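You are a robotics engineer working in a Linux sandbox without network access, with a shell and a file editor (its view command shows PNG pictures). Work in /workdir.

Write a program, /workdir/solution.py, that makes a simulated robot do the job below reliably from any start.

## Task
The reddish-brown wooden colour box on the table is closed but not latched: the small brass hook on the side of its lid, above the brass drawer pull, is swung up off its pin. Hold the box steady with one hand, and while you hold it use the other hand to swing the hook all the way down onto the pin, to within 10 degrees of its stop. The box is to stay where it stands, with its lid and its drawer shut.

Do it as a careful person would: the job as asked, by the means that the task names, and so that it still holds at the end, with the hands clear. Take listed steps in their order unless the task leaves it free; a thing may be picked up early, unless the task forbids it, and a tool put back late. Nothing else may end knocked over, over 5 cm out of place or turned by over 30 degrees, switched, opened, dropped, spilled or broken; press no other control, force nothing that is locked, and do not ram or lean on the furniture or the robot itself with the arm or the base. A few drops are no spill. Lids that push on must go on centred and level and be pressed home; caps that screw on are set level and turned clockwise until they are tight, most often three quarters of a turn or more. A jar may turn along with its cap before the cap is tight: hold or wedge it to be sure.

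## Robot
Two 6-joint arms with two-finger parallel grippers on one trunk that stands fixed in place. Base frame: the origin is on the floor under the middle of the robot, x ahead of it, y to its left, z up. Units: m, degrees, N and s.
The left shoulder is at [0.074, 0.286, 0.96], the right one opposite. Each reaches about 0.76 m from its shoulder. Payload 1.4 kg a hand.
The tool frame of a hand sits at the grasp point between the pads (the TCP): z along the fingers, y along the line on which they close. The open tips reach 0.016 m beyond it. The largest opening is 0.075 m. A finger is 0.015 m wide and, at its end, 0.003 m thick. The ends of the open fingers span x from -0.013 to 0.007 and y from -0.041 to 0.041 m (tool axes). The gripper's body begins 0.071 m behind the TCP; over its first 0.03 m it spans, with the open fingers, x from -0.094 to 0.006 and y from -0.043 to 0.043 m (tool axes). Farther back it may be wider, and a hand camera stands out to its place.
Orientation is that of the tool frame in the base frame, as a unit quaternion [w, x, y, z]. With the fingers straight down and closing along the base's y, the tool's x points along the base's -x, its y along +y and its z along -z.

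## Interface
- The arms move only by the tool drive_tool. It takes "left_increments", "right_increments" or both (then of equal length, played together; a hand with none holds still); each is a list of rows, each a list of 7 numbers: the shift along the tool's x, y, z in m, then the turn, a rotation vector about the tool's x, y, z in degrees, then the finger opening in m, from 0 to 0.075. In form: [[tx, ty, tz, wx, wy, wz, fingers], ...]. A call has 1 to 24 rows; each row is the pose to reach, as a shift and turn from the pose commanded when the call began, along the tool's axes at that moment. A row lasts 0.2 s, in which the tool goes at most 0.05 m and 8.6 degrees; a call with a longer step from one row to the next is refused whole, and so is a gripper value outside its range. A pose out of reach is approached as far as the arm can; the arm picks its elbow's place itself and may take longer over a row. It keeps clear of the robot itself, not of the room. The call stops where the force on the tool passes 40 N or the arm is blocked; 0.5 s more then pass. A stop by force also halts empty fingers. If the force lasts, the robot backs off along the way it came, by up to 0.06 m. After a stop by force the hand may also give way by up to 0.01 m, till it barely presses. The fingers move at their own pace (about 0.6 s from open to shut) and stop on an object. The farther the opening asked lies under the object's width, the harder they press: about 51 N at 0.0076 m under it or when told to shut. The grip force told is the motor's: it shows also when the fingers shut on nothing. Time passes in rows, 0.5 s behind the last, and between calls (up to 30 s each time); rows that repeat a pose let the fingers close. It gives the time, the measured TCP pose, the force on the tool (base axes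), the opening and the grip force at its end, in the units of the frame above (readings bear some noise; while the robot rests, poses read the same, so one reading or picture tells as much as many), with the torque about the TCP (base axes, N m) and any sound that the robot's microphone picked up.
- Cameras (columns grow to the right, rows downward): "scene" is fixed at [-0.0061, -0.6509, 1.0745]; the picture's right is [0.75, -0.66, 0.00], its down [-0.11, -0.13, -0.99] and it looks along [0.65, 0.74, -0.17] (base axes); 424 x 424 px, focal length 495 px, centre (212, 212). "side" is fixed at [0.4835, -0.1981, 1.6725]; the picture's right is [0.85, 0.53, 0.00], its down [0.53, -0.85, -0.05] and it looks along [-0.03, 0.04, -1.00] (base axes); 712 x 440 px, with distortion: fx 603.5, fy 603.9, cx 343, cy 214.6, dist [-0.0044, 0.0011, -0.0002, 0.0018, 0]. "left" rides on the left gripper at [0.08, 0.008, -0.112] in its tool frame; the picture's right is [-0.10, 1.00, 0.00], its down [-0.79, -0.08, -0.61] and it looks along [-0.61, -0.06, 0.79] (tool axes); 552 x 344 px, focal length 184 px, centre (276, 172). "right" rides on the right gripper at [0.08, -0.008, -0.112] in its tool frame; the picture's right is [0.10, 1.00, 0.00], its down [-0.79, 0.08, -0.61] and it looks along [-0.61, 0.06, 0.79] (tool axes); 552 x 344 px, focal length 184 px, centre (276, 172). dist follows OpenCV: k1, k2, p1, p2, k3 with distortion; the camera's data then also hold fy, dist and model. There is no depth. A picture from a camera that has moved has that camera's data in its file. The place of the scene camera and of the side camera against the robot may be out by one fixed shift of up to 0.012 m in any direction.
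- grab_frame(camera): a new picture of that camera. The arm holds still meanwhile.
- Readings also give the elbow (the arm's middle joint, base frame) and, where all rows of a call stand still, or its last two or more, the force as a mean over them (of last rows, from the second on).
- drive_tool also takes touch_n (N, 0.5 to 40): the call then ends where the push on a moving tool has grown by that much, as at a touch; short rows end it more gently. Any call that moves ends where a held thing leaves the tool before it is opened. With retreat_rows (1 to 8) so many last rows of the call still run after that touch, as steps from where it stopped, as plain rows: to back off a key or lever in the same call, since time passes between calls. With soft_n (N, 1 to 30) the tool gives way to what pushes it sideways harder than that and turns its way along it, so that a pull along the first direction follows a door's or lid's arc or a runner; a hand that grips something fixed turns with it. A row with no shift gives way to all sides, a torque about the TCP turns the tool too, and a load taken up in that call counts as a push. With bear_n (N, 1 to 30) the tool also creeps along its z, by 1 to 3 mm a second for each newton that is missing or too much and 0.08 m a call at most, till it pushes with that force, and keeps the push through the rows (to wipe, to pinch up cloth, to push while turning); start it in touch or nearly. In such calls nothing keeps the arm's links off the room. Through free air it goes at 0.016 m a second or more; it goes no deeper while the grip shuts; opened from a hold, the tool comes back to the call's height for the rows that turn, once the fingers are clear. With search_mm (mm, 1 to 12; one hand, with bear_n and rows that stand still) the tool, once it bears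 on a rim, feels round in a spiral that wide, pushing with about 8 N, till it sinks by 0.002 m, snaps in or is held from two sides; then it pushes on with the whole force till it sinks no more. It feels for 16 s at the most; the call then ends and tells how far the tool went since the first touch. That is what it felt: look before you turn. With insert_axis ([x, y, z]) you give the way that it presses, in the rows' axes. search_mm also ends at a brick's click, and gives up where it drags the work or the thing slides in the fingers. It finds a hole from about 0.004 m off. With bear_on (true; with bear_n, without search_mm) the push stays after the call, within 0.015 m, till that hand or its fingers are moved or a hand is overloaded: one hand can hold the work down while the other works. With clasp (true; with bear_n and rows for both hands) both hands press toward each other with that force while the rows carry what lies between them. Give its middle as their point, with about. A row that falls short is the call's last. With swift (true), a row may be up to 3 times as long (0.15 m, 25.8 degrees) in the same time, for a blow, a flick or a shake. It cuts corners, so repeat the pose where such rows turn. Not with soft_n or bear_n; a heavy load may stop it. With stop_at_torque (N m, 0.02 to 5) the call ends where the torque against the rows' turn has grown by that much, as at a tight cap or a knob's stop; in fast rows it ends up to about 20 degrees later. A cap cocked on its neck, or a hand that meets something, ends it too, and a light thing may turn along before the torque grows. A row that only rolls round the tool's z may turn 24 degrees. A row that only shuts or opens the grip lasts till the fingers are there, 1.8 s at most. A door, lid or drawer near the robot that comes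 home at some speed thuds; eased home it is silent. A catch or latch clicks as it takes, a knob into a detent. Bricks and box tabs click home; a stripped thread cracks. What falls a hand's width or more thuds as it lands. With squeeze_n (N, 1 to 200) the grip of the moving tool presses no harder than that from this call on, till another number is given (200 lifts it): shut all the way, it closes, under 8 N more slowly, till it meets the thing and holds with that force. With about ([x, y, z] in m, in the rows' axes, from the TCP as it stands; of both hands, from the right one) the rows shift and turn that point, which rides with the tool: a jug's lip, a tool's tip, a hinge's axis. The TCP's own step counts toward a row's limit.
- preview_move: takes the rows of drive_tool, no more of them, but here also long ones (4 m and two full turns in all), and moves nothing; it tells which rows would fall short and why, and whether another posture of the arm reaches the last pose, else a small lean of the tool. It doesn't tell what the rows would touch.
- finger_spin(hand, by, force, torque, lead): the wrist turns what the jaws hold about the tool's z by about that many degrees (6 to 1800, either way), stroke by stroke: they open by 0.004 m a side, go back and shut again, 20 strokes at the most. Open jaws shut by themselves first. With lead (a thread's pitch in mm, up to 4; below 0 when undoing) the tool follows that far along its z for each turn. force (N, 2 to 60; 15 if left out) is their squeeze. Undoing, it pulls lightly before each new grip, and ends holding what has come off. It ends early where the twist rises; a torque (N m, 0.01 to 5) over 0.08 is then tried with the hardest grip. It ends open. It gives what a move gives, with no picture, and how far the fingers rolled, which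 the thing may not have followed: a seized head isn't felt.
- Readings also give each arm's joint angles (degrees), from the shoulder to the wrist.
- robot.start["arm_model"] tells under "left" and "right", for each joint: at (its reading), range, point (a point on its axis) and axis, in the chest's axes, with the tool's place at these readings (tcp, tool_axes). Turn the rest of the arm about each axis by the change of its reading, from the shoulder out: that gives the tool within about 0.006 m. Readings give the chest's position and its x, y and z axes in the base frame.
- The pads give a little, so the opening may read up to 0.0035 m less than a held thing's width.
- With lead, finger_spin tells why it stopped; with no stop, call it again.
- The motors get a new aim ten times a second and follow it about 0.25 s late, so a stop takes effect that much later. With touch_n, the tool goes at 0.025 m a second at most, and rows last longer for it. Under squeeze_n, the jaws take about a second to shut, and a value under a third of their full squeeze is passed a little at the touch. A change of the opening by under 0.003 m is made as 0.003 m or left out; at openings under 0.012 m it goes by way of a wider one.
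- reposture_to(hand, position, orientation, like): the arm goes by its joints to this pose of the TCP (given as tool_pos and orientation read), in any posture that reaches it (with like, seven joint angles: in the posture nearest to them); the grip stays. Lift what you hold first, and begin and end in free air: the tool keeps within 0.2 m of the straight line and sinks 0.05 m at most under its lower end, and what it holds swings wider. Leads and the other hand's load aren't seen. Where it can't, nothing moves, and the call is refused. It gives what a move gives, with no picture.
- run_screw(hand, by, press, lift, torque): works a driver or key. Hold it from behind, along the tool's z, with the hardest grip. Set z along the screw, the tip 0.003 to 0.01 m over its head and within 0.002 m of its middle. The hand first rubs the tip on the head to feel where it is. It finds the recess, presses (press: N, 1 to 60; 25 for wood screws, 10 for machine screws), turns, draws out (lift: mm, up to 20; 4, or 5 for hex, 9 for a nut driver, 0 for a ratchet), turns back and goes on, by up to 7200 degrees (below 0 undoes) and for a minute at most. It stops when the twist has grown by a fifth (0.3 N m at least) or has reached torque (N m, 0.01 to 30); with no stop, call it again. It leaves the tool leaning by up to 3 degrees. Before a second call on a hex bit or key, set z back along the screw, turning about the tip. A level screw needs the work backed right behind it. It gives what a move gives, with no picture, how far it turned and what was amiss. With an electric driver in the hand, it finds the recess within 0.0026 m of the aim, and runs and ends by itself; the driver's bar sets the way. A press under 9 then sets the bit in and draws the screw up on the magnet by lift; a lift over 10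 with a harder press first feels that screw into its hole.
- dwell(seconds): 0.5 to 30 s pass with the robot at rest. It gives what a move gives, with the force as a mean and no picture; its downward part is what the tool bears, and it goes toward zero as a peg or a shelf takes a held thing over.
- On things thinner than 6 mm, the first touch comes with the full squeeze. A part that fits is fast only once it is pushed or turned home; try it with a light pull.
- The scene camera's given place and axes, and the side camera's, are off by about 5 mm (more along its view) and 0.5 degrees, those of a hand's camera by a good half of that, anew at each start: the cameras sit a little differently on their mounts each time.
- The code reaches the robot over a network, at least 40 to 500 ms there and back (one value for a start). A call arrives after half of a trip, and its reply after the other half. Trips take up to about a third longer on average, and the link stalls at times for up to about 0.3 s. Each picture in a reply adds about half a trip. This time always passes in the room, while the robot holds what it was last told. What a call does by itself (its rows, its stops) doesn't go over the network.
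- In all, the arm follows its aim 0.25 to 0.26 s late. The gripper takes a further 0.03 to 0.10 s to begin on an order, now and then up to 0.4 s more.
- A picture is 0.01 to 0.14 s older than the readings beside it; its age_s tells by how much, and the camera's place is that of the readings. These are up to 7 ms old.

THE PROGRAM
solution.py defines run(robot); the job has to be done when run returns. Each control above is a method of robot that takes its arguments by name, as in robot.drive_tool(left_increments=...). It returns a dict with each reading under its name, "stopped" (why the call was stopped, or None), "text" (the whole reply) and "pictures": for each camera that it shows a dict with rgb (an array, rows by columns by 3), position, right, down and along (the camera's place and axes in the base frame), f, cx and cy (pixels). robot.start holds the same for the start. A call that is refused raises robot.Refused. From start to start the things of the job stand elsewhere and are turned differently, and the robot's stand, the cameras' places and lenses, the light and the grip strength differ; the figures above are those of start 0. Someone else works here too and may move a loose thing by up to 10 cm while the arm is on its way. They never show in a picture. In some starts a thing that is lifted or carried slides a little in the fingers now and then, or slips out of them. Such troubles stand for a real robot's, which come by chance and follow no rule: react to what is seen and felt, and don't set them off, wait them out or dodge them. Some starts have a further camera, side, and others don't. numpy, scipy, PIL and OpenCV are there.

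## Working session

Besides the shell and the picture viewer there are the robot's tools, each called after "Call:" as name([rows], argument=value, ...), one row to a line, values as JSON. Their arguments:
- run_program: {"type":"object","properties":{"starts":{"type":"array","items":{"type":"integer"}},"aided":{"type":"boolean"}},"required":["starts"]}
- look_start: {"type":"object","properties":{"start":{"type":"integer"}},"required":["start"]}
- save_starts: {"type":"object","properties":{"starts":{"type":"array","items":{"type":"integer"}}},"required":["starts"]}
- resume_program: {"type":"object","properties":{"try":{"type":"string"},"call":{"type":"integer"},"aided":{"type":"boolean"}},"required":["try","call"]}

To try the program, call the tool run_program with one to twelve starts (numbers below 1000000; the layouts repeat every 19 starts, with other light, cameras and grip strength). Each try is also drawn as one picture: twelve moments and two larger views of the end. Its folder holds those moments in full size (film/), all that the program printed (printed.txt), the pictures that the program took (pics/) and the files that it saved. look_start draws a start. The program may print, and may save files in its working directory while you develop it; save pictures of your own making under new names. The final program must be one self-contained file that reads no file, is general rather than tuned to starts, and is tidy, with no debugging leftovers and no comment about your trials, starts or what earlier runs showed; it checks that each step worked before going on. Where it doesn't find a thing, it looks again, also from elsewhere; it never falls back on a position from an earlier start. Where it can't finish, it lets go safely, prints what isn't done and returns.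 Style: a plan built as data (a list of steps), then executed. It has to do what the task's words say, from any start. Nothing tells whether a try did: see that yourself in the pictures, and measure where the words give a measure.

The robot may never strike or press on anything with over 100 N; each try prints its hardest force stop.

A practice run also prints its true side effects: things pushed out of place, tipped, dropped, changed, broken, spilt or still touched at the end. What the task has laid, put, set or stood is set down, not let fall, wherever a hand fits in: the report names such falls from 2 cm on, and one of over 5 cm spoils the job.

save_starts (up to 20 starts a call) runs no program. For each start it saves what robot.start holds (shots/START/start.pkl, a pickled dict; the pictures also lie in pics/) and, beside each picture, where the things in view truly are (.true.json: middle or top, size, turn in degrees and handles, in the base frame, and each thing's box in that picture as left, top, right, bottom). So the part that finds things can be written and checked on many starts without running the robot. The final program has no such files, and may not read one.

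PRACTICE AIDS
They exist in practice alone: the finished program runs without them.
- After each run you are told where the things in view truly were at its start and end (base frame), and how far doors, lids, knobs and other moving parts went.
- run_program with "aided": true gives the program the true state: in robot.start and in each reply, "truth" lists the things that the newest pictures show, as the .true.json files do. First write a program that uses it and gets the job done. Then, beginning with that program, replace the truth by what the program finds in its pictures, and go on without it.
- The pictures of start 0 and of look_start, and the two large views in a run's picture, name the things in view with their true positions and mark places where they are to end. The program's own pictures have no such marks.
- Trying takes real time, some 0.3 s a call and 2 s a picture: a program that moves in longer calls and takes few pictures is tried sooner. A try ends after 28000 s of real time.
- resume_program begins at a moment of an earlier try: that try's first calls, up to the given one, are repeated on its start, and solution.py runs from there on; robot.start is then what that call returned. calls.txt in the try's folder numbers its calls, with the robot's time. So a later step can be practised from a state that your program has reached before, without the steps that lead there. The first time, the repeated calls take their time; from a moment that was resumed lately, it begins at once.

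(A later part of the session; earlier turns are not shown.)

```bash
cd /workdir; cat src/b_view.py src/c_belief.py
```

```text
# ---------------------------------------------------------------- pictures
class View:
    """One picture with its camera. Pixels that the robot covers are not used."""

    def __init__(self, name, picture):
        self.name, self.rgb = name, np.asarray(picture["rgb"], np.float32)
        axes = np.stack([picture[k] for k in ("right", "down", "along")], 1)
        self.pose = frame(Rotation.from_matrix(axes).as_matrix(), picture["position"])
        self.focal = np.array([picture["f"], picture.get("fy", picture["f"])], float)
        self.centre = np.array([picture["cx"], picture["cy"]], float) - 0.5
        self.dist = np.array(picture.get("dist", np.zeros(5)), float)
        self.free = np.ones(self.rgb.shape[:2], np.float32)
        self.joints = self.mount = self.opening = None  # of the hand that carries the camera, as read

    def project(self, points):
        """Pixels of points in the camera's frame; those behind it land far outside."""
        depth = points[..., 2:3]
        p = np.clip(points[..., :2] / np.maximum(depth, 1e-3), -4, 4)
        if self.dist.any():
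            k1, k2, p1, p2, k3 = self.dist
            r2 = np.minimum((p * p).sum(-1, keepdims=True), 1)
            p = p * (1 + r2 * (k1 + r2 * (k2 + r2 * k3)) + 2 * p @ [[p2], [p1]]) + r2 * [p2, p1]
        return np.where(depth > 1e-3, p * self.focal + self.centre, -1e4)

    @staticmethod
    def sample(image, pixels):
        """The image's values at these pixels, zero outside."""
        flat = np.asarray(pixels, np.float32).reshape(-1, 2)
        rows = np.pad(flat, ((0, -len(flat) % 1024), (0, 0))).reshape(-1, 1024, 2)
        values = cv2.remap(image, rows, None, cv2.INTER_LINEAR).reshape(-1, *image.shape[2:])
        return values[:len(flat)].reshape(pixels.shape[:-1] + image.shape[2:])

    def cover(self, points, margin):
        """Rules out the hull of points in the camera's frame."""
        points = points[points[:, 2] > 0.01]
        if len(points) > 2:
            hull = cv2.convexHull(np.round(self.project(points)).astype(np.int32))
            cv2.fillConvexPoly(self.free, hull, 0)
            cv2.polylines(self.free, [hull], True, 0, 2 * margin)

    def cover_balls(self, pose, balls):
        """Rules out balls, for a camera with this pose in their frame."""
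        shell = unit(grid(*[(-1, -0.4, 0.4, 1)] * 3))
        for centre, radius in zip(place(np.linalg.inv(pose), balls[:, :3]), balls[:, 3]):
            self.cover(centre + radius * shell, 2)

    def cover_own_hand(self, tool):
        """Rules out the hand that carries the camera; tool is its pose in the camera's frame."""
        for side in (-1, 1):
            for depths in zip(FINGER[:-1, 0], FINGER[1:, 0]):
                self.cover(place(tool, finger_points(side, self.opening, np.array(depths))), 3)
        self.cover(place(tool, grid((-0.1, 0.01), (-0.06, 0.06), (-0.06, -0.13))), 3)


def redness(rgb):
    """High on the box's wood, lower on brass, on the table and on all else."""
    return np.log((rgb[..., 0] + 6) / (rgb[..., 1] + 6))


# ---------------------------------------------------------------- fitting lines to a picture
OUTLINE, CREASE, SEAM, BRASS, DARK = range(5)


def box_lines(eye, front_known=True):
    """The lines of the box that show from this point of its frame: ends, a direction away from the wood, kind."""
    size, middle = np.r_[HALF, TOP / 2], TOP / 2 * Z
    faces = np.array([X, Y, -X, -Y, Z, -Z])
    facing = np.sum(unit(eye - middle - faces * size) * faces, 1)

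    def line(centre, half, out, kind):
        return centre - half, centre + half, out, kind

    lines = []
    for i, j in itertools.permutations(range(6), 2):
        if facing[i] > 0 and faces[i] @ faces[j] == 0 and not (facing[j] > 0 and j < i):
            corner, kind = faces[i] + faces[j], CREASE if facing[j] > 0 else OUTLINE
            lines.append(line(middle + corner * size, (1 - abs(corner)) * size, faces[j], kind))
    for i, face in enumerate(faces[:4]):
        along = faces[(i + 1) % 4]
        if facing[i] > 0.15:
            heights = SEAMS + ([DRAWER_SEAM] if front_known and face[1] < 0 else [])
            lines += [line(face * size + z * Z, 0.95 * along * size, Z, SEAM) for z in heights]
        if facing[4] > 0.2:
            lines.append(line(TOP * Z + face * PLATE, along * PLATE, -face, BRASS))
    return lines


def finger_lines(opening):
    """The outlines of the open fingers as the hand's camera sees them, in the tool frame."""
    lines = []
    for side in (-1, 1):
        corners = finger_points(side, opening, FINGER[:5, 0]).reshape(-1, 4, 3)
        for edge, out in ((corners[:, 3], side * Y), (corners[:, 0], -side * Y), (corners[0, 2:], Z)):
            lines += [(p, q, out, DARK) for p, q in zip(edge, edge[1:])]
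    return lines


def edge_pieces(view, pose, lines):
    """The lines of a thing with this pose in the camera's frame, cut into short pieces."""
    share = np.linspace(0, 1, 100)
    ends = np.array([line[:2] for line in lines]).reshape(-1, 2, 3)
    pixels = view.project(place(pose, np.c_[1 - share, share] @ ends))
    inside = ((pixels > 1) & (pixels < np.array(view.free.shape[::-1]) - 2)).all(-1)
    pieces = []
    for (p, q, out, kind), path, seen in zip(lines, pixels, inside):
        run = np.hypot(*(path[seen] - path[seen][:1]).T)
        length, trim = (5, 0.3) if kind == DARK else (16, 2)
        if len(run) and run[-1] > 0.4 * length:
            count = max(1, round(run[-1] / length))
            cuts = trim + np.arange(count + 1) * (run[-1] - 2 * trim) / count
            points = p + np.interp(cuts, run, share[seen])[:, None] * (q - p)
            pieces += [(a, b, out, kind) for a, b in zip(points, points[1:])]
    return [np.array(column) for column in zip(*pieces)]


def edge_evidence(profiles, kinds):
    """How much each place along colour profiles (half-pixel steps, inside first) looks like its kind of line."""
    def at(values, shift):
        return values[:, np.clip(np.arange(values.shape[1]) + shift, 0, values.shape[1] - 1)]

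    light, red = profiles.sum(-1) / 3 + 10, redness(profiles)
    step = np.linalg.norm(at(profiles, 1) - at(profiles, -1), axis=-1) / np.mean([at(light, k) for k in (-4, 4)], 0)
    drop = np.mean([at(red, -k) - at(red, k) for k in (3, 5, 7)], 0)
    valley = np.minimum(at(light, -3), at(light, 3)) / light - 1
    rise = at(light, 4) / at(light, -3)
    return np.choose(kinds[:, None], [step * (0.15 + ramp(drop, 0.05, 0.3)) / 0.15,
                                      step / 0.3,
                                      np.maximum(valley, 0) / 0.12,
                                      step * ramp(drop, 0.05, 0.2) / 0.15,
                                      step * ramp(rise, 1.1, 1.6) * ramp(at(light, -3), 110, 70) / 0.4])


def measure_edges(view, pose, lines, reach):
    """For each piece of line: how it moves in the picture with the pose, how far off it is seen, and how surely."""
    found = edge_pieces(view, pose, [line for line in lines if reach < 4 or line[3] not in (CREASE, SEAM)])
    if not found:
        return np.zeros((0, 6)), np.zeros(0), np.zeros(0)
    a, b, out, kinds = found
    middle = (a + b) / 2
    first, last, centre, outside = (view.project(place(pose, p)) for p in (a, b, middle, middle + 1e-4 * out))
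    normal = unit((last - first) @ [[0, 1], [-1, 0]])
    normal *= np.where((normal * (outside - centre)).sum(1, keepdims=True) < 0, -1, 1)
    moved = view.project(place(pose @ nudge(1e-5 * np.eye(6)), middle))
    slope = np.einsum("kni,ni->nk", moved - centre, normal) / 1e-5
    offsets = np.arange(-round(5 * reach + 8), round(5 * reach + 8) + 1) / 2
    pixels = (np.linspace(first, last, 8)[:, :, None] + offsets[:, None] * normal[:, None]).astype(np.float32)
    usable = minimum_filter1d(view.sample(view.free, pixels).min(0), 5) > 0.99
    evidence = edge_evidence(view.sample(view.rgb, pixels).mean(0), kinds) * usable
    peak = (evidence >= np.roll(evidence, 1, 1)) & (evidence > np.roll(evidence, -1, 1))
    odds = peak * np.minimum(evidence, 2) ** 2 * np.exp(-0.5 * (offsets / reach) ** 2)
    rows, best = np.arange(len(a)), np.clip(odds.argmax(1), 1, len(offsets) - 2)
    before, top, after = (evidence[rows, best + k] for k in (-1, 0, 1))
    seen = offsets[best] + np.clip((after - before) / (4 * (2 * top - before - after) + 1e-9), -0.25, 0.25)
    trust = odds[rows, best] / (odds.sum(1) + 0.25)
    keep = usable[:, len(offsets) // 2]
    return slope[keep], seen[keep], trust[keep]


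Fit = namedtuple("Fit", "pose information hits pieces cost")


def fit_lines(view, lines_from, guess, spread, reach, start=np.zeros(6)):
    """The pose of a thing in the camera's frame that lays its lines on the picture's.

    spread is the covariance of the guess, for a shift and turn in the thing's own axes."""
    pose, firmness = guess @ nudge(start), np.linalg.inv(spread)
    for reach in np.r_[np.geomspace(reach, 1.0, 3 + round(2.5 * np.log(reach))), 1.0]:
        slope, seen, trust = measure_edges(view, pose, lines_from(np.linalg.inv(pose)[:3, 3]), reach)
        pull, step, noise = difference(pose, guess), np.zeros(6), max(0.5, reach / 3)
        for _ in range(4):
            weight = trust / (noise ** 2 + (seen - slope @ step) ** 2)
            information = (slope.T * weight) @ slope
            step = np.linalg.solve(firmness + information, firmness @ pull + slope.T @ (weight * seen))
        pose = pose @ nudge(step)
    hits = np.sum((trust > 0.4) & (abs(seen - slope @ step) < 1))
    return Fit(pose, information, hits, len(seen), (pull - step) @ firmness @ (pull - step))


def spread_about(point, shift, degrees):
    """Covariance of a pose that may be shifted by that much and turned by that much about a point of its frame."""
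    lever = np.eye(6)
    lever[:3, 3:] = np.cross(point, np.eye(3)).T
    return lever @ np.diag(np.r_[shift * np.ones(3), np.radians(degrees) * np.ones(3)] ** 2) @ lever.T


# ---------------------------------------------------------------- what is known
class Belief:
    """A Kalman filter over the box's place, the errors of the joint readings and those of the cameras' places."""
    BOX = slice(0, 4)
    JOINTS = {"left": slice(4, 10), "right": slice(10, 16)}
    CAMERA = {"left": slice(16, 22), "right": slice(22, 28), "scene": slice(28, 34), "side": slice(34, 40)}

    def __init__(self, kinematics):
        self.kinematics, self.x = kinematics, np.zeros(40)
        joints = [0.6, 0.8, 1.0, 2.2, 2.2, 2.8]
        carried = np.r_[0.002, 0.002, 0.003, np.radians([0.35] * 3)]
        fixed = np.r_[0.008, 0.008, 0.012, np.radians([0.6] * 3)]
        self.P = np.diag(np.r_[0, 0, 0.01, 0, joints, joints, carried, carried, fixed, fixed] ** 2)
        self.x[2] = TABLE

    def box(self, x=None):
        x = self.x if x is None else x
        return frame(turn(Z, x[..., 3]), x[..., :3])

    def offset(self, hand):
        """True joint angles less those that are read."""
        return self.x[self.JOINTS[hand]]

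    def put_box(self, x, y, yaw):
        """Forgets where the box stood, and takes this rough place instead."""
        k = [0, 1, 3]
        self.x[k], self.P[k, :], self.P[:, k] = (x, y, yaw), 0, 0
        self.P[k, k] = np.square([0.015, 0.015, 6])

    def turn_box_round(self):
        self.x[3] += 180

    def loosen(self, slot, by):
        self.P[slot, slot] += np.diag(np.square(by))

    def camera(self, view, x):
        """The true pose of a picture's camera."""
        pose = view.pose @ nudge(x[..., self.CAMERA[view.name]])
        if view.name in HANDS:
            forward = self.kinematics[view.name].forward
            true = forward(view.joints + x[..., self.JOINTS[view.name]])[0]
            pose = true @ np.linalg.inv(forward(view.joints)[0]) @ pose
        return pose

    def box_in(self, view, x=None):
        x = self.x if x is None else x
        return np.linalg.inv(self.camera(view, x)) @ self.box(x)

    def tool_in(self, view, x=None):
        x = self.x if x is None else x
        return np.linalg.inv(view.mount @ nudge(x[..., self.CAMERA[view.name]]))

    def expect(self, model, view):
        """The pose that a model gives, and its slope with the state."""
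        pose = model(view)
        return pose, difference(pose, model(view, self.x + 1e-5 * np.eye(40))).T / 1e-5

    def absorb(self, model, view, fit, slack):
        """Takes in a fitted pose; slack is the covariance of what the model leaves out."""
        information = np.linalg.solve(np.eye(6) + fit.information @ slack, fit.information)
        prior = self.x
        for _ in range(3):
            pose, H = self.expect(model, view)
            gain = self.P @ H.T @ np.linalg.solve(np.eye(6) + information @ H @ self.P @ H.T, information)
            self.x = prior + gain @ (difference(pose, fit.pose) + H @ (self.x - prior))
        self.P = self.P - gain @ H @ self.P
        self.P = (self.P + self.P.T) / 2

    def see_fingers(self, view):
        """Finds where a hand's camera sits from the outlines of its open fingers."""
        pose, H = self.expect(self.tool_in, view)
        slack = spread_about(np.zeros(3), 0.0003, 0.1)
        fit = fit_lines(view, lambda eye: finger_lines(view.opening), pose, H @ self.P @ H.T + slack, 5)
        if fit.hits > 0.55 * fit.pieces:
            self.absorb(self.tool_in, view, fit, slack)

    def see_box(self, view, front_known):
        """Fits the box to a picture and takes the fit in if it is good. Gives the numbers of lines met and sought."""
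        pose, H = self.expect(self.box_in, view)
        slack = spread_about(np.zeros(3), 0.0002, 0.1)
        spread = H @ self.P @ H.T + slack
        lines_from = partial(box_lines, front_known=front_known)
        slope = measure_edges(view, pose, lines_from(np.linalg.inv(pose)[:3, 3]), 1)[0]
        if len(slope) < 16:
            return 0, 0
        doubt = np.sqrt(np.mean(np.sum(slope @ spread * slope, 1)))
        best = fit_lines(view, lines_from, pose, spread, np.clip(1.5 * doubt, 2, 20))
        for start in np.random.default_rng(0).normal(size=(8 if doubt > 2 else 0, 6)) @ np.linalg.cholesky(spread).T:
            if best.hits > 0.75 * best.pieces and best.cost < 15:
                break
            other = fit_lines(view, lines_from, pose, spread, np.clip(doubt, 2, 10), start)
            best = max(best, other, key=lambda fit: fit.hits - 0.25 * fit.pieces - 0.3 * fit.cost)
        if best.hits < max(10, 0.48 * best.pieces) or best.cost > 40:
            return 0, best.pieces
        self.absorb(self.box_in, view, best, slack)
        return best.hits, best.pieces

    def wood_score(self, view, boxes):
        """For each of these places of the box: how much redder the picture is inside its outline than just outside."""
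        size = np.r_[HALF, TOP / 2]
        shell = grid((-1, -0.5, 0, 0.5, 1), (-1, 0, 1), (-1, 1))
        inner = shell * (size - 0.012) + TOP / 2 * Z
        outer = shell[abs(shell[:, :2]).max(1) == 1] * (size + [0.015, 0.015, 0]) + TOP / 2 * Z
        poses = np.linalg.inv(self.camera(view, self.x)) @ boxes
        eye = np.linalg.inv(poses)[:, None, :3, 3] - TOP / 2 * Z
        ends = [(sign * (size + 0.004) - eye) / (outer - TOP / 2 * Z - eye + 1e-9) for sign in (-1, 1)]
        beside = np.minimum(*ends).max(-1) > np.maximum(*ends).min(-1)
        smooth = cv2.GaussianBlur(view.rgb, (0, 0), 2)
        known = view.free * (smooth.min(-1) < 235) * (smooth.max(-1) > 25)
        wood = (ramp(redness(smooth), 0.35, 0.65) - 0.5) * known
        inside, outside = (view.sample(wood, view.project(place(poses, p))) for p in (inner, outer))
        return inside.mean(1) - (np.maximum(outside, -0.3) * beside).sum(1) / (beside.sum(1) + 1)

    def likely_places(self, views, count=3):
        """The places (x, y, yaw) on the table that look most like the box."""
        def scores(places):
            boxes = frame(turn(Z, places[:, 2]), np.c_[places[:, :2], np.full(len(places), self.x[2])])
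            return sum(self.wood_score(view, boxes) * (0.4 if view.name in HANDS else 1) for view in views)

        places = grid(np.arange(0.3, 1.0, 0.03), np.arange(-0.6, 0.61, 0.03), range(0, 180, 20))
        score, found = scores(places), []
        for _ in range(count):
            best = places[score.argmax()]
            near = np.linalg.norm(places[:, :2] - best[:2], axis=1) < 0.05
            score[near & (abs((places[:, 2] - best[2] + 90) % 180 - 90) < 30)] = -np.inf
            for yaw in (0, 90):
                around = best + [0, 0, yaw] + grid(range(-4, 5), range(-4, 5), range(-4, 5)) * [0.01, 0.01, 5]
                found.append(around[scores(around).argmax()])
        return found

    def pull_evidence(self, view):
        """Positive where a picture shows the drawer's pull on the side taken for the front, negative for the back."""
        evidence = 0
        for sign in (1, -1):
            pose = self.box_in(view) @ frame(turn(Z, 90 - 90 * sign))
            eye = np.linalg.inv(pose)[:3, 3] - [0, FACE, PULL_HEIGHT]
            area = -unit(eye)[1] * (view.focal[0] * MM / np.linalg.norm(eye)) ** 2
            plate, wood = (view.project(place(pose, grid(xs, [0], (-5, -2, 1, 4)) * MM + [0, FACE, PULL_HEIGHT]))
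                           for xs in ((-12, -10, -8, 8, 10, 12), (-50, -44, -38, 38, 44, 50)))
            if unit(eye)[1] < -0.3 and min(view.sample(view.free, p).min() for p in (plate, wood)) > 0.99:
                drop = np.subtract(*(np.median(redness(view.sample(view.rgb, p))) for p in (wood, plate)))
                evidence += sign * np.clip((drop - 0.11) / 0.08, -1, 1) * min(1, area / 0.1)
        return evidence

    def hook_angle(self, view):
        """The hook's angle from its stop and how clearly the picture shows it there (0 if not at all)."""
        pose, angles = self.box_in(view), np.arange(-6, 96)
        red = redness(view.rgb)
        around = view.project(place(pose, PIVOT + grid(range(-28, 12, 2), [0], range(-26, 9, 2)) * MM))
        if view.sample(view.free, around).min() < 0.99:
            return None, 0.0
        brass = np.clip(np.median(view.sample(red, around)) - red, -0.1, 0.3).astype(np.float32)
        pivots = PIVOT + grid(np.arange(-5, 5.1, 0.5), [0], np.arange(-1.5, 1.6, 0.5)) * MM
        shifts = view.project(place(pose, pivots)) - view.project(place(pose, PIVOT[None]))

        def contrast(on, beside):
            inner, outer = (view.sample(brass, view.project(place(pose, p))[..., None, :] + shifts)
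                            for p in (on, beside))
            return inner.mean(-2) - outer.mean(-2)

        ring = turn(Y, np.arange(0, 360, 45)) @ X
        studs = contrast(*(np.vstack([PIVOT + stud[:3] + (k * stud[3] + more) * ring for stud in STUDS])
                           for k, more in ((0.5, 0), (1, 0.002))))
        flanks = np.vstack([HOOK[:, :3] + side * HOOK_FLANK for side in (-1, 1)])
        swung = frame(turn(Y, angles), PIVOT)
        hook = contrast(place(swung, HOOK[:, :3]), place(swung, flanks))
        k, shift = np.unravel_index((hook + studs).argmax(), hook.shape)
        rival = hook[abs(angles - angles[k]) > 20, shift].max()
        return angles[k], max(0.0, min(hook[k, shift] - rival, 2 * studs[shift]))
```

```bash
cd /workdir; cat src/y_dev.py tr.py sm.py t16.py t19.py; cat lib.py; ls runs | tr '\n' ' '
```

```text
import pickle,time
class Rec:
    """records every call"""
    def __init__(s,robot):
        s._r=robot; s.start=robot.start; s.Refused=robot.Refused; s.log=[('start',{},robot.start)]; s.truth={}; s.notes=[]; s.hooks=[]
        s.note_truth(robot.start)
    def note_truth(s,r):
        for t in r.get('truth',[]) or []: s.truth[t['name']]=t
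    def __getattr__(s,n):
        def f(**kw):
            r=getattr(s._r,n)(**kw); s.log.append((n,kw,r)); s.note_truth(r); return r
        return f
    def say(s,*a): s.notes.append('[%d] '%(len(s.log)-1)+' '.join(map(str,a)))
    def save(s):
        pickle.dump(s.log,open('log.pkl','wb')); pickle.dump(s.hooks,open('hooks.pkl','wb')); open('notes.txt','w').write('\n'.join(s.notes)+'\n')
np.set_printoptions(precision=1,suppress=True,linewidth=200)
def _wrap(cls,name):
    def deco(g):
        f=getattr(cls,name); setattr(cls,name,lambda self,*a,**k:g(f,self,*a,**k))
    return deco
def _tip(T): return place(T,np.array([[0,0,0.016]]))[0]*1e3
@_wrap(Rig,'step')
def _(f,s,hand,pose,*a,**k):
    q0=s.read_joints(hand); r=f(s,hand,pose,*a,**k); s._target=pose
    s.robot.say('step',hand,'to',_tip(pose),'err',_tip(s.tool(hand))-_tip(pose),'dq',s.read_joints(hand)-q0,'lag',s.kinematics[hand].inverse(s.aim[hand])[0]-s.read_joints(hand),'F',s.reading[hand+'_force']); return r
@_wrap(Rig,'support')
def _(f,s,hand):
    r=f(s,hand); s.robot.say('support',hand,r,'tip',_tip(s.tool(hand)),'lag',s.kinematics[hand].inverse(s.aim[hand])[0]-s.read_joints(hand),s.reading[hand+'_mean force']); return r
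@_wrap(Rig,'travel')
def _(f,s,hand,goal,*a,**k):
    s._target=np.linalg.inv(s.belief.box())@s.kinematics[hand].forward(goal)[0]; s.robot.say('travel',hand,goal.round()); return f(s,hand,goal,*a,**k)
@_wrap(Rig,'try_place')
def _(f,s,views,rough=None):
    r=f(s,views,rough); s._seen=' '.join('%s %d/%d'%(v.name,a,b) for v,a,b in zip(views,r.hits,r.pieces))
    if rough is not None: s.robot.say('   try',np.round(rough,2)*[100,100,1],s._seen)
    return r
@_wrap(Rig,'look')
def _(f,s,*c):
    h=c[-1]; t=time.process_time(); r=f(s,*c); hk=s.robot.truth.get('brass hook',{}).get('now')
    s.robot.say('  look',s._seen,'err',_tip(s.tool(h))-_tip(s._target) if h in HANDS and hasattr(s,'_target') else '','hook',hk,'%.1fs'%(time.process_time()-t)); return r
@_wrap(Belief,'hook_angle')
def _(f,s,v):
    r=f(s,v); REC.say('  hook_angle',r[0],round(float(r[1]),2)); REC.hooks.append((len(REC.log)-1,v.name,s.box_in(v),v.free.astype(np.uint8),r)); return r
@_wrap(Belief,'pull_evidence')
def _(f,s,v):
    r=f(s,v); REC.say('  pull',v.name,round(float(r),2)); return r
def angles(R):
    z=R[:,2]; lean=np.degrees(np.arcsin(z[1])); tilt=np.degrees(np.arctan2(z[0],-z[2])); M=(turn(-Y,tilt)@turn(X,lean)@np.array([[0,1,0],[1,0,0],[0,0,-1]])).T@R
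    return np.round([np.degrees(np.arctan2(M[1,0],M[0,0])),lean,tilt])
@_wrap(Job,'choose_poses')
def _(f,s):
    f(s); REC.say('CHOSE box',s.rig.belief.x[:4]*[1e3,1e3,1e3,1],s.stroke.hand,s.stroke.sides,angles(s.stroke.rest[:3,:3]),'hold',_tip(s.hold.pose),'slant',round(np.degrees(np.arccos(-s.hold.pose[2,2]))),'off',s.rig.belief.offset('left'),s.rig.belief.offset('right'))
def _named(st):
    def f(job):
        REC.say('STEP',st.name)
        try: getattr(Job,st.action.__name__)(job)
        except Setback as e: REC.say('SETBACK',e,job.rig.reading['stopped']); raise
    return st._replace(action=f)
PLAN=[_named(st) for st in PLAN]
_run=globals().get('run')
def run(robot):
    global REC
    REC=Rec(robot)
    try: (globals().get('main') or _run)(REC)
    finally: REC.save()
import sys,re
import numpy as np
def vec(l,k): return np.array(l.split(k+' [')[1].split(']')[0].split(),float)
for run in sys.argv[1:]:
    N=open(f'/workdir/runs/{run}/notes.txt').read().split('\n'); out=[]; 
    for a,b in zip(N,N[1:]):
        if 'CHOSE' in a: out.append('\n  '+re.sub(r'\s+',' ',a.split('CHOSE box')[1].split(' hold')[0])+'\n')
        if ' step ' in a and ' look ' in b and vec(a,'to')[2]<80 and vec(a,'to')[1]<-70:
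            t=vec(a,'to'); e=vec(b,'err'); lag=vec(a,'lag')
            out.append('%s z%.0f e(%.0f,%.1f,%.0f) w%.1f,%.1f h%s|'%(a.split()[0],t[2]+e[2],e[0],-e[1],e[2],lag[3],lag[4],b.split('hook')[1].split()[0].split('.')[0]))
        if 'SETBACK' in a or 'hook_angle' in a: out.append('\n  '+a[:150]+'\n')
    print(run,*out)
import sys,re,glob,pickle
for d in sorted(glob.glob(f'/workdir/runs/{sys.argv[1]}_*'),key=lambda d:int(d.split('start')[-1])):
    try: N=open(d+'/notes.txt').read().split('\n')
    except: print(d,'no notes'); continue
    ch=[re.sub(r'\s+',' ',l.split('CHOSE box')[1].split(' off')[0]) for l in N if 'CHOSE' in l]
    ha=[' '.join(l.split()[2:]) for l in N if 'hook_angle' in l]
    su=[l.split()[3] for l in N if ' support ' in l]
    lag=[[abs(float(x)) for x in l.split('lag [')[1].split(']')[0].split()] for l in N if ' step ' in l]
    print(d.split('/')[-1],len(N),ch,'hook',ha,'F',su[-2:],'wristlag',max([max(l[3:5]) for l in lag] or [0]))
    P=open(d+'/printed.txt').read().strip().split('\n')
    if len(P)>1 or not P[0].startswith('Done'): print('    ',P[-6:])
from lib import *
import time
class Fake:
    def __init__(s,st): s.start=st
def angles(R):
    z=R[:,2]; lean=np.degrees(np.arcsin(z[1])); tilt=np.degrees(np.arctan2(z[0],-z[2])); M=(turn(-Y,tilt)@turn(X,lean)@np.array([[0,1,0],[1,0,0],[0,0,-1]])).T@R
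    return np.round([np.degrees(np.arctan2(M[1,0],M[0,0])),lean,tilt])
if __name__=='__main__':
  for i in eval(sys.argv[1]):
    st=pickle.load(open(f'shots/{i}/start.pkl','rb')); rig=Rig(Fake(st)); rig.belief.put_box(TR[i][0],TR[i][1],TR[i][3]); t=time.time()
    S=find_strokes(rig,HANDS); t1=t; s=f'{i}'
    for k,sk in enumerate(S):
        H=find_hold(rig,other(sk.hand),stroke_balls(rig,sk))
        if H:
            q=rig.solve(H.hand,H.pose)[0]; gap=ball_gap(rig.kinematics[H.hand].balls(q,SHUT),stroke_balls(rig,sk)); _,sp,re=rig.solve(sk.hand,stroke_pose(sk.rest,BOTTOM))
            s+=f' k={k} {sk.hand} {sk.sides} {angles(sk.rest[:3,:3])} sp {sp:.0f} re {re*1e3:.0f} len {stroke_length(sk)} hold {place(H.pose,np.array([[0,0,.016]]))[0,:2].round(3)*1e3} slant {np.degrees(np.arccos(-H.pose[2,2])):.0f} gap {gap*1e3:.0f} {q.round()} %.1fs'%(time.time()-t1); break
    print(s)
from lib import *
L=pickle.load(open(f'runs/{sys.argv[1]}/log.pkl','rb'))
ims=[cv2.resize(list(L[int(i)][2]['pictures'].values())[0]['rgb'][:,:,::-1],None,fx=1.3,fy=1.3,interpolation=cv2.INTER_CUBIC) for i in sys.argv[2:]]
mont(ims,2)
import pickle,glob,sys,os
exec(''.join(open(f).read() for f in sorted(glob.glob('/workdir/src/[a-w]_*.py'))))
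np.set_printoptions(precision=2,suppress=True,linewidth=200)
TR=pickle.load(open('/workdir/truth.pkl','rb'))
def tbox(i):
    x,y,z,yaw=TR[i%19]; return frame(turn(Z,yaw),[x,y,z])
def tpose(r,h):
    w,x,y,z=r[h+'_orientation']; return frame(Rotation.from_quat([x,y,z,w]).as_matrix(),r[h+'_tool_pos'])
def shots(run):
    L=pickle.load(open(f'/workdir/runs/{run}/log.pkl','rb')); last=L[0][2]; out=[]
    for n,kw,r in L:
        if n=='grab_frame': out.append((kw['camera'],r['pictures'][kw['camera']],last))
        elif 'left_tool_pos' in r: last=r
    return L[0][2],out
def draw(view,box,sc=2,front=True,dbg=True):
    im=cv2.resize((view.rgb*(0.6+0.4*view.free[...,None])).astype(np.uint8)[:,:,::-1],None,fx=sc,fy=sc,interpolation=cv2.INTER_CUBIC)
    S=lambda p:tuple(int(round(v*16)) for v in ((p+.5)*sc-.5))
    if False:
        for c,n,f,l,e,t,k in zip(*DEBUG):
            col=(0,255,0) if t>.4 and abs(e)<1 else (0,0,255) if t>.4 else (255,100,0)
            cv2.circle(im,S(c),24,col,-1,cv2.LINE_AA,4)
    else:
        for p,q,o,k in box_lines(np.linalg.inv(box)[:3,3],front):
            for x in view.project(place(box,np.linspace(p,q,30))):
                if abs(x).max()<2000: cv2.circle(im,S(x),14,(0,255,0),-1,cv2.LINE_AA,4)
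    return im
def mont(ims,n,f='dbg/a.png'):
    h=max(i.shape[0] for i in ims); w=max(i.shape[1] for i in ims)
    ims=[np.pad(i,((0,h-i.shape[0]),(0,w-i.shape[1]),(0,0))) for i in ims]
    while len(ims)%n: ims.append(ims[0]*0)
    cv2.imwrite('/workdir/'+f,np.vstack([np.hstack(ims[j:j+n]) for j in range(0,len(ims),n)]))
def mkview(bel,name,p,r):
    v=View(name,p); K=bel.kinematics; q={h:K[h].inverse(tpose(r,h))[0] for h in HANDS}
    if name in HANDS:
        v.joints=q[name]; v.mount=np.linalg.inv(tpose(r,name))@v.pose; v.opening=r[name+'_gripper_width']
        if v.opening>0.07: bel.see_fingers(v)
        v.cover_own_hand(bel.tool_in(v))
    for h in HANDS:
        if h!=name: v.cover_balls(bel.camera(v,bel.x),K[h].balls(q[h]+bel.offset(h),r[h+'_gripper_width']))
    return v
class Done(Exception): pass
class Replay:
    """feeds a logged run to the code that made it"""
    class Refused(Exception): pass
    def __init__(s,run,stop=1e9):
        s.L=pickle.load(open(f'/workdir/runs/{run}/log.pkl','rb')); s.start=s.L[0][2]; s.i=0; s.stop=stop
    def __getattr__(s,n):
        def f(**kw):
            s.i+=1
            if s.i>s.stop or s.i>=len(s.L): raise Done
            assert s.L[s.i][0]==n,(s.i,n,s.L[s.i][0]); return s.L[s.i][2]
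        return f
def replay(run,stop=1e9):
    """gives {call: (belief, view)} for each look, by the run's own solution.py"""
    g={}; exec(open(f'/workdir/runs/{run}/solution.py').read(),g); R=Replay(run,stop); out={}
    look=g['Rig'].look; view=g['Rig'].view
    def v(s,n): s._v=view(s,n); return s._v
    def l(s,*c):
        r=look(s,*c); out[R.i]=(copy.deepcopy(s.belief),s._v,s.tool(c[-1]) if c[-1] in HANDS else None); return r
    g['Rig'].look=l; g['Rig'].view=v; g['Rec'].save=lambda s:None
    try: g['run'](R)
    except Done: pass
    return out,g
def overlay(bel,v,sc=3,crop=None):
    im=draw(v,bel.box_in(v),sc); S=lambda p:tuple(int(round(x*16)) for x in ((p+.5)*sc-.5))
    op=v.opening if v.opening>0.01 else SHUT
    for p,q,o,k in finger_lines(op):
        for x in v.project(place(bel.tool_in(v),np.linspace(p,q,4))): cv2.circle(im,S(x),14,(255,255,0),-1,cv2.LINE_AA,4)
    for x in v.project(place(bel.box_in(v),PIVOT+STUDS[:,:3])): cv2.circle(im,S(x),20,(255,0,0),-1,cv2.LINE_AA,4)
    return im if crop is None else im[crop[1]*sc:crop[3]*sc,crop[0]*sc:crop[2]*sc]
002_start8 003_start16 004_start16 005_start0 005_start10 005_start11 005_start12 005_start14 005_start16 005_start2 005_start3 005_start4 005_start5 005_start7 005_start8 006_start4 006_start8 007_start0 007_start10 008_start0 008_start10 009_start3 009_start5 009_start7 010_start11 010_start14 010_start5 010_start7 011_start1 011_start12 011_start13 011_start15 011_start16 011_start17 011_start18 011_start2 011_start4 011_start6 011_start8 011_start9 012_start1 012_start18 012_start3 012_start5 012_start7 012_start9 
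```

```bash
cd /workdir; cat src/[a-w]_*.py > solution.py; grep -n "" runs/012_start3/notes.txt | sed -n 30,125p | cut -c1-230 | sed 's/  */ /g'
```

```text
30:[32] support left 3.37 tip [-27.8 20.8 80.1] lag [ 0. 1.8 1.1 2.8 1.1 -0.3] [-4.02, 1.34, 3.37]
31:[34] support left 5.13 tip [-27.7 21.1 79.7] lag [ 0.1 2.2 1.5 3.6 1.5 -0.4] [-1.93, 0.68, 5.13]
32:[36] support left 5.55 tip [-27.9 21. 79.1] lag [ 0. 2.7 1.8 4.6 1.7 -0.6] [-4.1, 1.15, 5.55]
33:[38] support left 7.29 tip [-27.5 21.5 78.7] lag [ 0.1 3.3 1.7 5.8 2. -0.7] [-0.21, -0.14, 7.29]
34:[39] look left 70/87 err [ 0.8 -1.2 2.7] hook 79.9 0.1s
35:[40] support left 7.34 tip [-28.3 19.6 81.6] lag [ 0.1 3.3 1.7 5.8 2. -0.7] [-0.58, 0.05, 7.34]
36:[40] STEP find the hook
37:[40] travel right [ 16. 63. 55. -2. 48. -60.]
38:[43] look right 98/100 err [-10.3 -8.6 4. ] hook 79.8 0.2s
39:[43] hook_angle 82 0.24
40:[43] STEP swing the hook down
41:[44] support left 7.32 tip [-28.7 19.7 81.6] lag [ 0. 3.3 1.8 5.8 1.9 -0.7] [-0.38, -0.07, 7.32]
42:[44] travel right [14. 72. 45. 3. 60. 71.]
43:[47] look right 44/53 err [-1.6 -3.7 4.8] hook 79.8 0.1s
44:[48] step right to [ -0.9 -85.2 81.1] err [ 1.2 -0.3 5.1] dq [ 0.4 3.6 -1.8 -1.6 0. -0.4] lag [ 0.2 1.1 -0.7 -0.1 0.1 -0.5] F [-3.4, -1.6, 1.1]
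45:[49] look right 38/61 err [ 0.8 -0.9 4.5] hook 79.7 0.4s
46:[50] step right to [ -0.9 -85.2 81.1] err [-0.6 0.3 -0.9] dq [ 0. 0.8 -1.2 1.6 -0.2 -0.4] lag [ 0.3 0.7 -0.3 0. 0.3 -0.1] F [-5.8, -2.0, 1.9]
47:[51] look right 44/67 err [-1.3 0.1 -1. ] hook 79.7 0.4s
48:[52] step right to [ -0.9 -83.7 73.1] err [-1.1 0.7 1.4] dq [ 0.2 0.1 1.4 -1.9 0.3 0.4] lag [ 0.2 1.5 -0.6 0.2 0.4 0.3] F [-3.6, -0.7, 2.9]
49:[53] look right 53/69 err [-0.6 0.8 2.1] hook 79.7 0.1s
50:[54] step right to [ -0.9 -83.7 69.1] err [-0.3 0.7 -3.4] dq [ 0. 1.5 -1.3 0.3 0.1 0.1] lag [ 0.2 0.6 0.3 -0.8 0.4 0.3] F [0.6, -0.6, 0.4]
51:[55] look right 55/73 err [-0.8 1.2 -3.8] hook 76.4 0.2s
52:[56] step right to [ -0.9 -83.7 69.1] err [-0.6 -2.8 -4.6] dq [-0.3 0.1 0.4 -1. 0.1 0.2] lag [-0.1 -1.5 0.2 -0.2 0.2 0.1] F [-6.0, -1.4, -1.1]
53:[57] look right 51/73 err [-0.7 0.8 -4.2] hook 71.9 0.4s
54:[58] step right to [ -0.9 -83.7 65.1] err [ 1.5 -0.6 3.1] dq [-0. -0. -0. -0.9 0.2 0.1] lag [-0.2 1.2 -0.5 0.5 0. 0. ] F [-2.8, -1.1, 1.3]
55:[59] look right 47/72 err [ 2.3 -0.4 3.1] hook 71.9 0.5s
56:[60] step right to [ -0.9 -83.7 61.1] err [ 0.2 0.4 -1.3] dq [-0.1 1.1 -1. 0.9 -0.6 -0.1] lag [-0.2 0.5 0.5 -0.4 -0.3 0.1] F [-4.5, -0.3, 2.4]
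57:[61] look right 55/77 err [-0.4 0.6 -0.8] hook 55.5 0.5s
58:[62] step right to [ -0.9 -83.7 57.1] err [-1.4 0.2 0.4] dq [-0.1 -0. 0.8 -0.8 -0.1 0.1] lag [-0.1 1.3 -0.3 0.2 -0.3 0. ] F [-3.6, -1.1, 2.7]
59:[63] look right 50/67 err [-1.1 0.1 1.1] hook 48.9 0.4s
60:[64] step right to [ -0.9 -83.7 53.1] err [-1.1 0.4 -0.2] dq [ 0. 0.8 -0.6 0. -0. 0.1] lag [-0.1 1.4 -1.1 0.4 -0.5 -0.1] F [-6.8, -1.3, 2.8]
61:[65] look right 50/65 err [-1.9 0.2 -0.4] hook 31.8 0.1s
62:[66] step right to [ -0.9 -83.7 49.1] err [-0.5 0.1 -0.2] dq [-0. 1.4 -2. 0.6 -0.3 -0.1] lag [-0.1 1.2 -0.5 -0.1 -0.4 0. ] F [-5.3, -0.9, 1.3]
63:[67] look right 44/65 err [-1.2 0.7 0.2] hook 17.6 0.6s
64:[68] step right to [ -0.9 -83.7 46.1] err [-0.7 0.8 -3.6] dq [ 0. 1.3 -1.3 0.2 0.1 0. ] lag [-0.2 0.8 -0.3 -0.2 -0.5 0. ] F [5.9, 1.8, -0.1]
65:[69] look right 40/60 err [-1.5 0.6 -3.8] hook 10.1 0.4s
66:[70] step right to [ -0.9 -83.7 46.1] err [ 0.8 -0.1 -2.7] dq [-0.1 1.2 -2.3 0.7 -0.4 -0. ] lag [-0.1 -0.4 1.3 -0.9 -0.1 0.1] F [1.5, 0.3, 0.0]
67:[71] look right 42/63 err [ 0.1 0.4 -2.5] hook 7.0 0.4s
68:[72] step right to [ 1.4 -83.7 46.1] err [-2.8 2. -7.5] dq [ 0.2 0.1 0.4 0.1 0.6 -0. ] lag [ 0.1 1.5 -2.2 1.2 0.1 0.1] F [-5.5, -1.7, 1.9]
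69:[73] look right 40/61 err [-3.7 -0.4 -7.5] hook 7.0 0.4s
70:[74] step right to [ 1.4 -83.7 46.1] err [ -4.9 2. -15.5] dq [ 0.1 1.8 -2.5 1.9 -0.4 0. ] lag [ 0.1 0.4 -1. 0.4 -0.2 0. ] F [4.5, 1.2, -1.5]
71:[75] look right 48/65 err [ -6.1 1. -16.9] hook 7.0 0.4s
72:[76] step right to [ 3.6 -83.7 46.1] err [ -3.4 -0.9 -15.4] dq [ 0. 2.9 -6.2 2.8 0.2 -0. ] lag [ 0.3 -1.3 1.3 -1.1 0.2 0.1] F [5.5, 0.4, -0.8]
73:[77] look right 41/62 err [ -5. -0.1 -13.4] hook 6.6 0.5s
74:[78] step right to [ 3.6 -83.7 46.1] err [ 3.9 -1.5 13.6] dq [ 0.2 -0.5 -3.1 0.6 0.2 0. ] lag [ 0.2 -1.3 2.4 -1. 0.4 0. ] F [6.1, 0.6, -0.2]
75:[81] try [68. 6. 35.] side 23/27 scene 62/71 right 0/62
76:[81] try [67. 5. 90.] side 0/32 scene 0/68 right 0/58
77:[81] try [68. 6. 40.] side 23/27 scene 62/71 right 0/62
78:[81] try [ 67. 10. 170.] side 0/31 scene 0/64 right 0/50
79:[81] try [ 29. 17. 165.] side 0/13 scene 0/0 right 0/0
80:[81] try [ 31. 13. 255.] side 0/17 scene 0/17 right 0/0
81:[81] look side 0/17 scene 0/17 right 0/0 err [ 5.5 -1.5 13.3] hook 6.6 6.5s
82:[82] step right to [ 5.9 -83.7 46.1] err [ 5.6 -2.6 27.3] dq [ 0.1 -4. 6.2 -4.2 0.7 0.6] lag [ 0.3 1.7 -1.7 1.5 0.3 0.2] F [-4.8, -2.6, 0.7]
83:[85] try [67. 6. 40.] side 24/28 scene 62/72 right 0/67
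84:[85] try [ 69. 9. 145.] side 0/28 scene 0/67 right 0/57
85:[85] try [68. 6. 35.] side 24/28 scene 62/72 right 0/67
86:[85] try [67. 6. 90.] side 0/33 scene 0/72 right 0/46
87:[85] try [63. -3. 60.] side 0/30 scene 0/47 right 0/33
88:[85] try [ 62. 0. 130.] side 0/0 scene 0/44 right 0/25
89:[85] look side 0/0 scene 0/44 right 0/25 err [ 6.2 -2.8 27.3] hook 6.6 7.2s
90:[86] step right to [ 5.9 -83.7 46.1] err [ 1.9 -0. 4.3] dq [ 0.1 2.7 -2.3 2.3 0.2 -0. ] lag [ 0.2 -0.5 2.2 -1.6 0.4 0.2] F [5.4, 1.1, -0.9]
91:[87] look right 37/63 err [-2. 2.2 2.5] hook 6.5 0.4s
92:[88] step right to [ -4.1 -88.1 49.6] err [-1.3 -1. 2.1] dq [-1. -5.2 10.2 -4.9 -0.7 -0.4] lag [-0.1 0.1 -1.5 0.6 -0.4 -0.5] F [-10.8, -1.4, 1.1]
93:[89] step right to [ -4.1 -88.1 49.6] err [0.5 2.1 3.4] dq [ 0.3 0.6 -1.6 0.8 -0.1 -0.3] lag [ 0.1 1.2 -1. 0.8 -0.3 -0.2] F [3.7, 0.8, -0.1]
94:[90] step right to [ -4.1 -88.1 106.1] err [-1.8 -1.7 -9.7] dq [-0.3 -5.9 1. 6.1 0.4 -0.2] lag [-0.1 -1.2 0. 0.4 0.2 -0. ] F [2.5, 1.1, -2.4]
95:[90] STEP check the hook
96:[90] travel right [ 13. 78. 45. -29. 28. -44.]
97:[93] look right 87/96 err [ 7.1 -0.2 8.2] hook 5.6 0.1s
98:[93] hook_angle 9 0.27
99:[93] SETBACK the hook stands 9 degrees from its stop None
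100:[93] STEP swing the hook down
101:[94] support left 7.55 tip [-30.5 21.1 81.8] lag [ 0. 3.3 2. 5.5 1.9 -0.7] [-0.06, -0.15, 7.55]
102:[94] travel right [14. 77. 36. 7. 60. 70.]
103:[97] look right 44/56 err [-1.2 -2.1 -2.4] hook 5.6 0.1s
104:[98] step right to [ -0.9 -85.2 81.1] err [-1.6 0.3 -3.5] dq [ 0.3 1.9 2. -3.9 0.4 0.4] lag [ 0.3 0.7 0.3 -0.8 0.5 0.7] F [-4.8, -1.8, 2.2]
105:[99] look right 45/69 err [-1. -0.5 -3.4] hook 5.6 0.4s
106:[100] step right to [ -0.9 -85.2 81.1] err [ 0.3 0.4 -1.3] dq [ 0.1 -0.5 1.1 -1.5 0.1 0.6] lag [ 0.2 -0.9 -0.2 0.2 0.3 0.2] F [4.0, 0.2, -1.6]
107:[101] look right 47/66 err [ 0.6 0.5 -1.7] hook 5.6 0.3s
108:[102] step right to [ -0.9 -82.5 73.1] err [ 0.9 -0.9 4.5] dq [ 0.2 -0.3 1.2 -1.2 0.4 0.1] lag [ 0.2 1.3 -0.4 0.3 0.3 0.1] F [-1.4, -1.2, 1.6]
109:[103] look right 47/65 err [ 1.8 -1.9 5.4] hook 5.6 0.3s
110:[104] step right to [ -0.9 -82.5 73.1] err [-0.2 0.2 -0.7] dq [ 0.1 0.2 0.5 -0. -0.1 0.1] lag [ 0.2 1. -0.6 0.9 -0.5 -0. ] F [-3.6, -0.6, 1.4]
111:[105] look right 50/71 err [-0.3 0.6 -1.2] hook 5.6 0.3s
112:[106] step right to [ -0.9 -82.5 69.1] err [ 0.4 -2.6 1.2] dq [-0.2 0.5 -0.4 -0.5 0.1 -0.1] lag [-0.1 1. -0.6 0.3 -0.5 -0.6] F [-3.8, -1.0, 2.4]
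113:[107] look right 49/70 err [0.4 0.2 1.4] hook 5.6 0.4s
114:[108] step right to [ -0.9 -82.5 65.1] err [-0.4 0.7 -1.1] dq [-0. 1. -0.8 0.4 -0.2 -0.3] lag [-0.1 0.8 -0.2 -0. -0.4 -0.5] F [-5.6, -0.9, 1.5]
115:[109] look right 51/76 err [-0.9 0.7 -0.8] hook 5.6 0.4s
116:[110] step right to [ -0.9 -82.5 61.1] err [-0.4 0.4 1.4] dq [-0. 0.3 0. -0.6 0. -0. ] lag [-0.1 1.2 -0.9 0.3 -0.4 -0.5] F [-4.1, -1.7, 2.0]
117:[111] look right 52/76 err [-0.2 0.7 1.9] hook 5.6 0.4s
118:[112] step right to [ -0.9 -82.5 57.1] err [-1. 0.5 -2.6] dq [-0. 1.2 -0.9 0.2 0. -0.3] lag [-0.1 0.9 -0.5 0.1 -0.4 -0.2] F [-6.2, -1.6, 2.4]
119:[113] look right 51/65 err [-1.3 0.6 -2.3] hook 5.6 0.1s
120:[114] step right to [ -0.9 -82.5 53.1] err [-1.5 0.5 -2.5] dq [ 0. 0.7 -0.7 0.4 0.1 0. ] lag [-0.1 1.1 -0.7 -0.5 -0.5 -0.3] F [-6.4, -0.9, 2.3]
121:[115] look right 47/66 err [-2. 0.5 -2.5] hook 5.6 0.4s
122:[116] step right to [ -0.9 -82.5 49.1] err [-0.2 0.4 0.3] dq [-0. 0.9 -0.9 -0.8 -0.3 -0.1] lag [-0. 1.2 -0.9 0.2 -0.4 -0.2] F [-5.0, 0.2, 3.1]
123:[117] look right 43/64 err [-0.1 0.6 0.5] hook 5.6 0.4s
124:[118] step right to [ -0.9 -82.5 46.1] err [-1.6 -0. -5.5] dq [-0.1 1.7 -2.1 1.6 -0.2 0.1] lag [-0.1 0.2 0.6 -0.8 -0.2 0.7] F [8.5, 1.8, -2.5]
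125:[119] look right 40/62 err [-2.3 0.5 -6.1] hook 5.5 0.4s
```

Call:
run_program(starts=[19,21])

```text
start 19: the program ran to its end; ended at 133 s after 83 calls; force stops 0; side effects: none; picture: runs/013_start19/film.png
truly, at the start (base frame, m): mahogany colour box middle [0.572, -0.14, 0.789], turned -52.0 degrees; brass hook middle [0.51, -0.183, 0.825], turned to 80.0 degrees (shut 0.0, open 80.0); brass drawer pull middle [0.51, -0.188, 0.779], turned to 0.1 degrees (shut 0.0, open 85.0); colour box lid middle [0.574, -0.138, 0.832], turned to -0.0 degrees (shut 0.0, open 100.0); colour box drawer middle [0.56, -0.149, 0.771], slid to 0.0 (shut 0.0, open 0.11)
truly, at the end (base frame, m): mahogany colour box middle [0.572, -0.14, 0.789], turned -52.0 degrees; brass hook middle [0.518, -0.193, 0.812], turned to -0.0 degrees (shut 0.0, open 80.0); brass drawer pull middle [0.51, -0.189, 0.779], turned to 1.0 degrees (shut 0.0, open 85.0); colour box lid middle [0.574, -0.138, 0.832], turned to -0.0 degrees (shut 0.0, open 100.0); colour box drawer middle [0.56, -0.15, 0.771], slid to 0.0 (shut 0.0, open 0.11)
truly, parts that move: brass hook turns from 0 (shut) to 80 (open) degrees: 80 at the start, -0 to 80 on the way, -0 at the end; brass drawer pull turns from 0 (shut) to 85 (open) degrees: 0.1 at the start, 0.1 to 1 on the way, 1 at the end; colour box lid turns from 0 (shut) to 100 (open) degrees: -0 at the start, -0 to -0 on the way, -0 at the end; colour box drawer slides from 0 (shut) to 110 (open) mm: 0 at the start, 0 to 0 on the way, 0 at the end; supply drawer slides from 0 (shut) to 320 (open) mm: 0 at the start, 0 to 0 on the way, 0 at the end; right ribbon tab turns from 0 (shut) to 50 (open) degrees: -1 at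 the start, -1 to -1 on the way, -1 at the end; left ribbon tab turns from 0 (shut) to 50 (open) degrees: -0 at the start, -0 to -0 on the way, -0 at the end
Done: the hook is seen 2 degrees from its stop.

start 21: the program ran to its end; ended at 111 s after 82 calls; force stops 0; side effects: none; picture: runs/013_start21/film.png
truly, at the start (base frame, m): mahogany colour box middle [0.613, 0.079, 0.789], turned -45.0 degrees; brass hook middle [0.557, 0.03, 0.825], turned to 80.0 degrees (shut 0.0, open 80.0); brass drawer pull middle [0.557, 0.024, 0.779], turned to 0.1 degrees (shut 0.0, open 85.0); colour box lid middle [0.615, 0.081, 0.832], turned to -0.0 degrees (shut 0.0, open 100.0); colour box drawer middle [0.602, 0.068, 0.771], slid to 0.0 (shut 0.0, open 0.11)
truly, at the end (base frame, m): mahogany colour box middle [0.613, 0.079, 0.789], turned -45.0 degrees; brass hook middle [0.565, 0.021, 0.812], turned to 0.8 degrees (shut 0.0, open 80.0); brass drawer pull middle [0.557, 0.024, 0.779], turned to 0.9 degrees (shut 0.0, open 85.0); colour box lid middle [0.615, 0.081, 0.832], turned to -0.0 degrees (shut 0.0, open 100.0); colour box drawer middle [0.602, 0.068, 0.771], slid to 0.0 (shut 0.0, open 0.11)
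truly, parts that move: brass hook turns from 0 (shut) to 80 (open) degrees: 80 at the start, 0.8 to 80 on the way, 0.8 at the end; brass drawer pull turns from 0 (shut) to 85 (open) degrees: 0.1 at the start, 0.1 to 0.9 on the way, 0.9 at the end; colour box lid turns from 0 (shut) to 100 (open) degrees: -0 at the start, -0 to -0 on the way, -0 at the end; colour box drawer slides from 0 (shut) to 110 (open) mm: 0 at the start, 0 to 0 on the way, 0 at the end; left ribbon tab turns from 0 (shut) to 50 (open) degrees: -0 at the start, -0 to -0 on the way, -0 at the end; right ribbon tab turns from 0 (shut) to 50 (open) degrees: -1 at the start, -1 to -1 on the way, -1 at the end; pen drawer slides from 0 (shut) to 320 (open) mm: 0 at the start, 0 to 0 on the way, 0 at the end
Done: the hook is seen 0 degrees from its stop.
```

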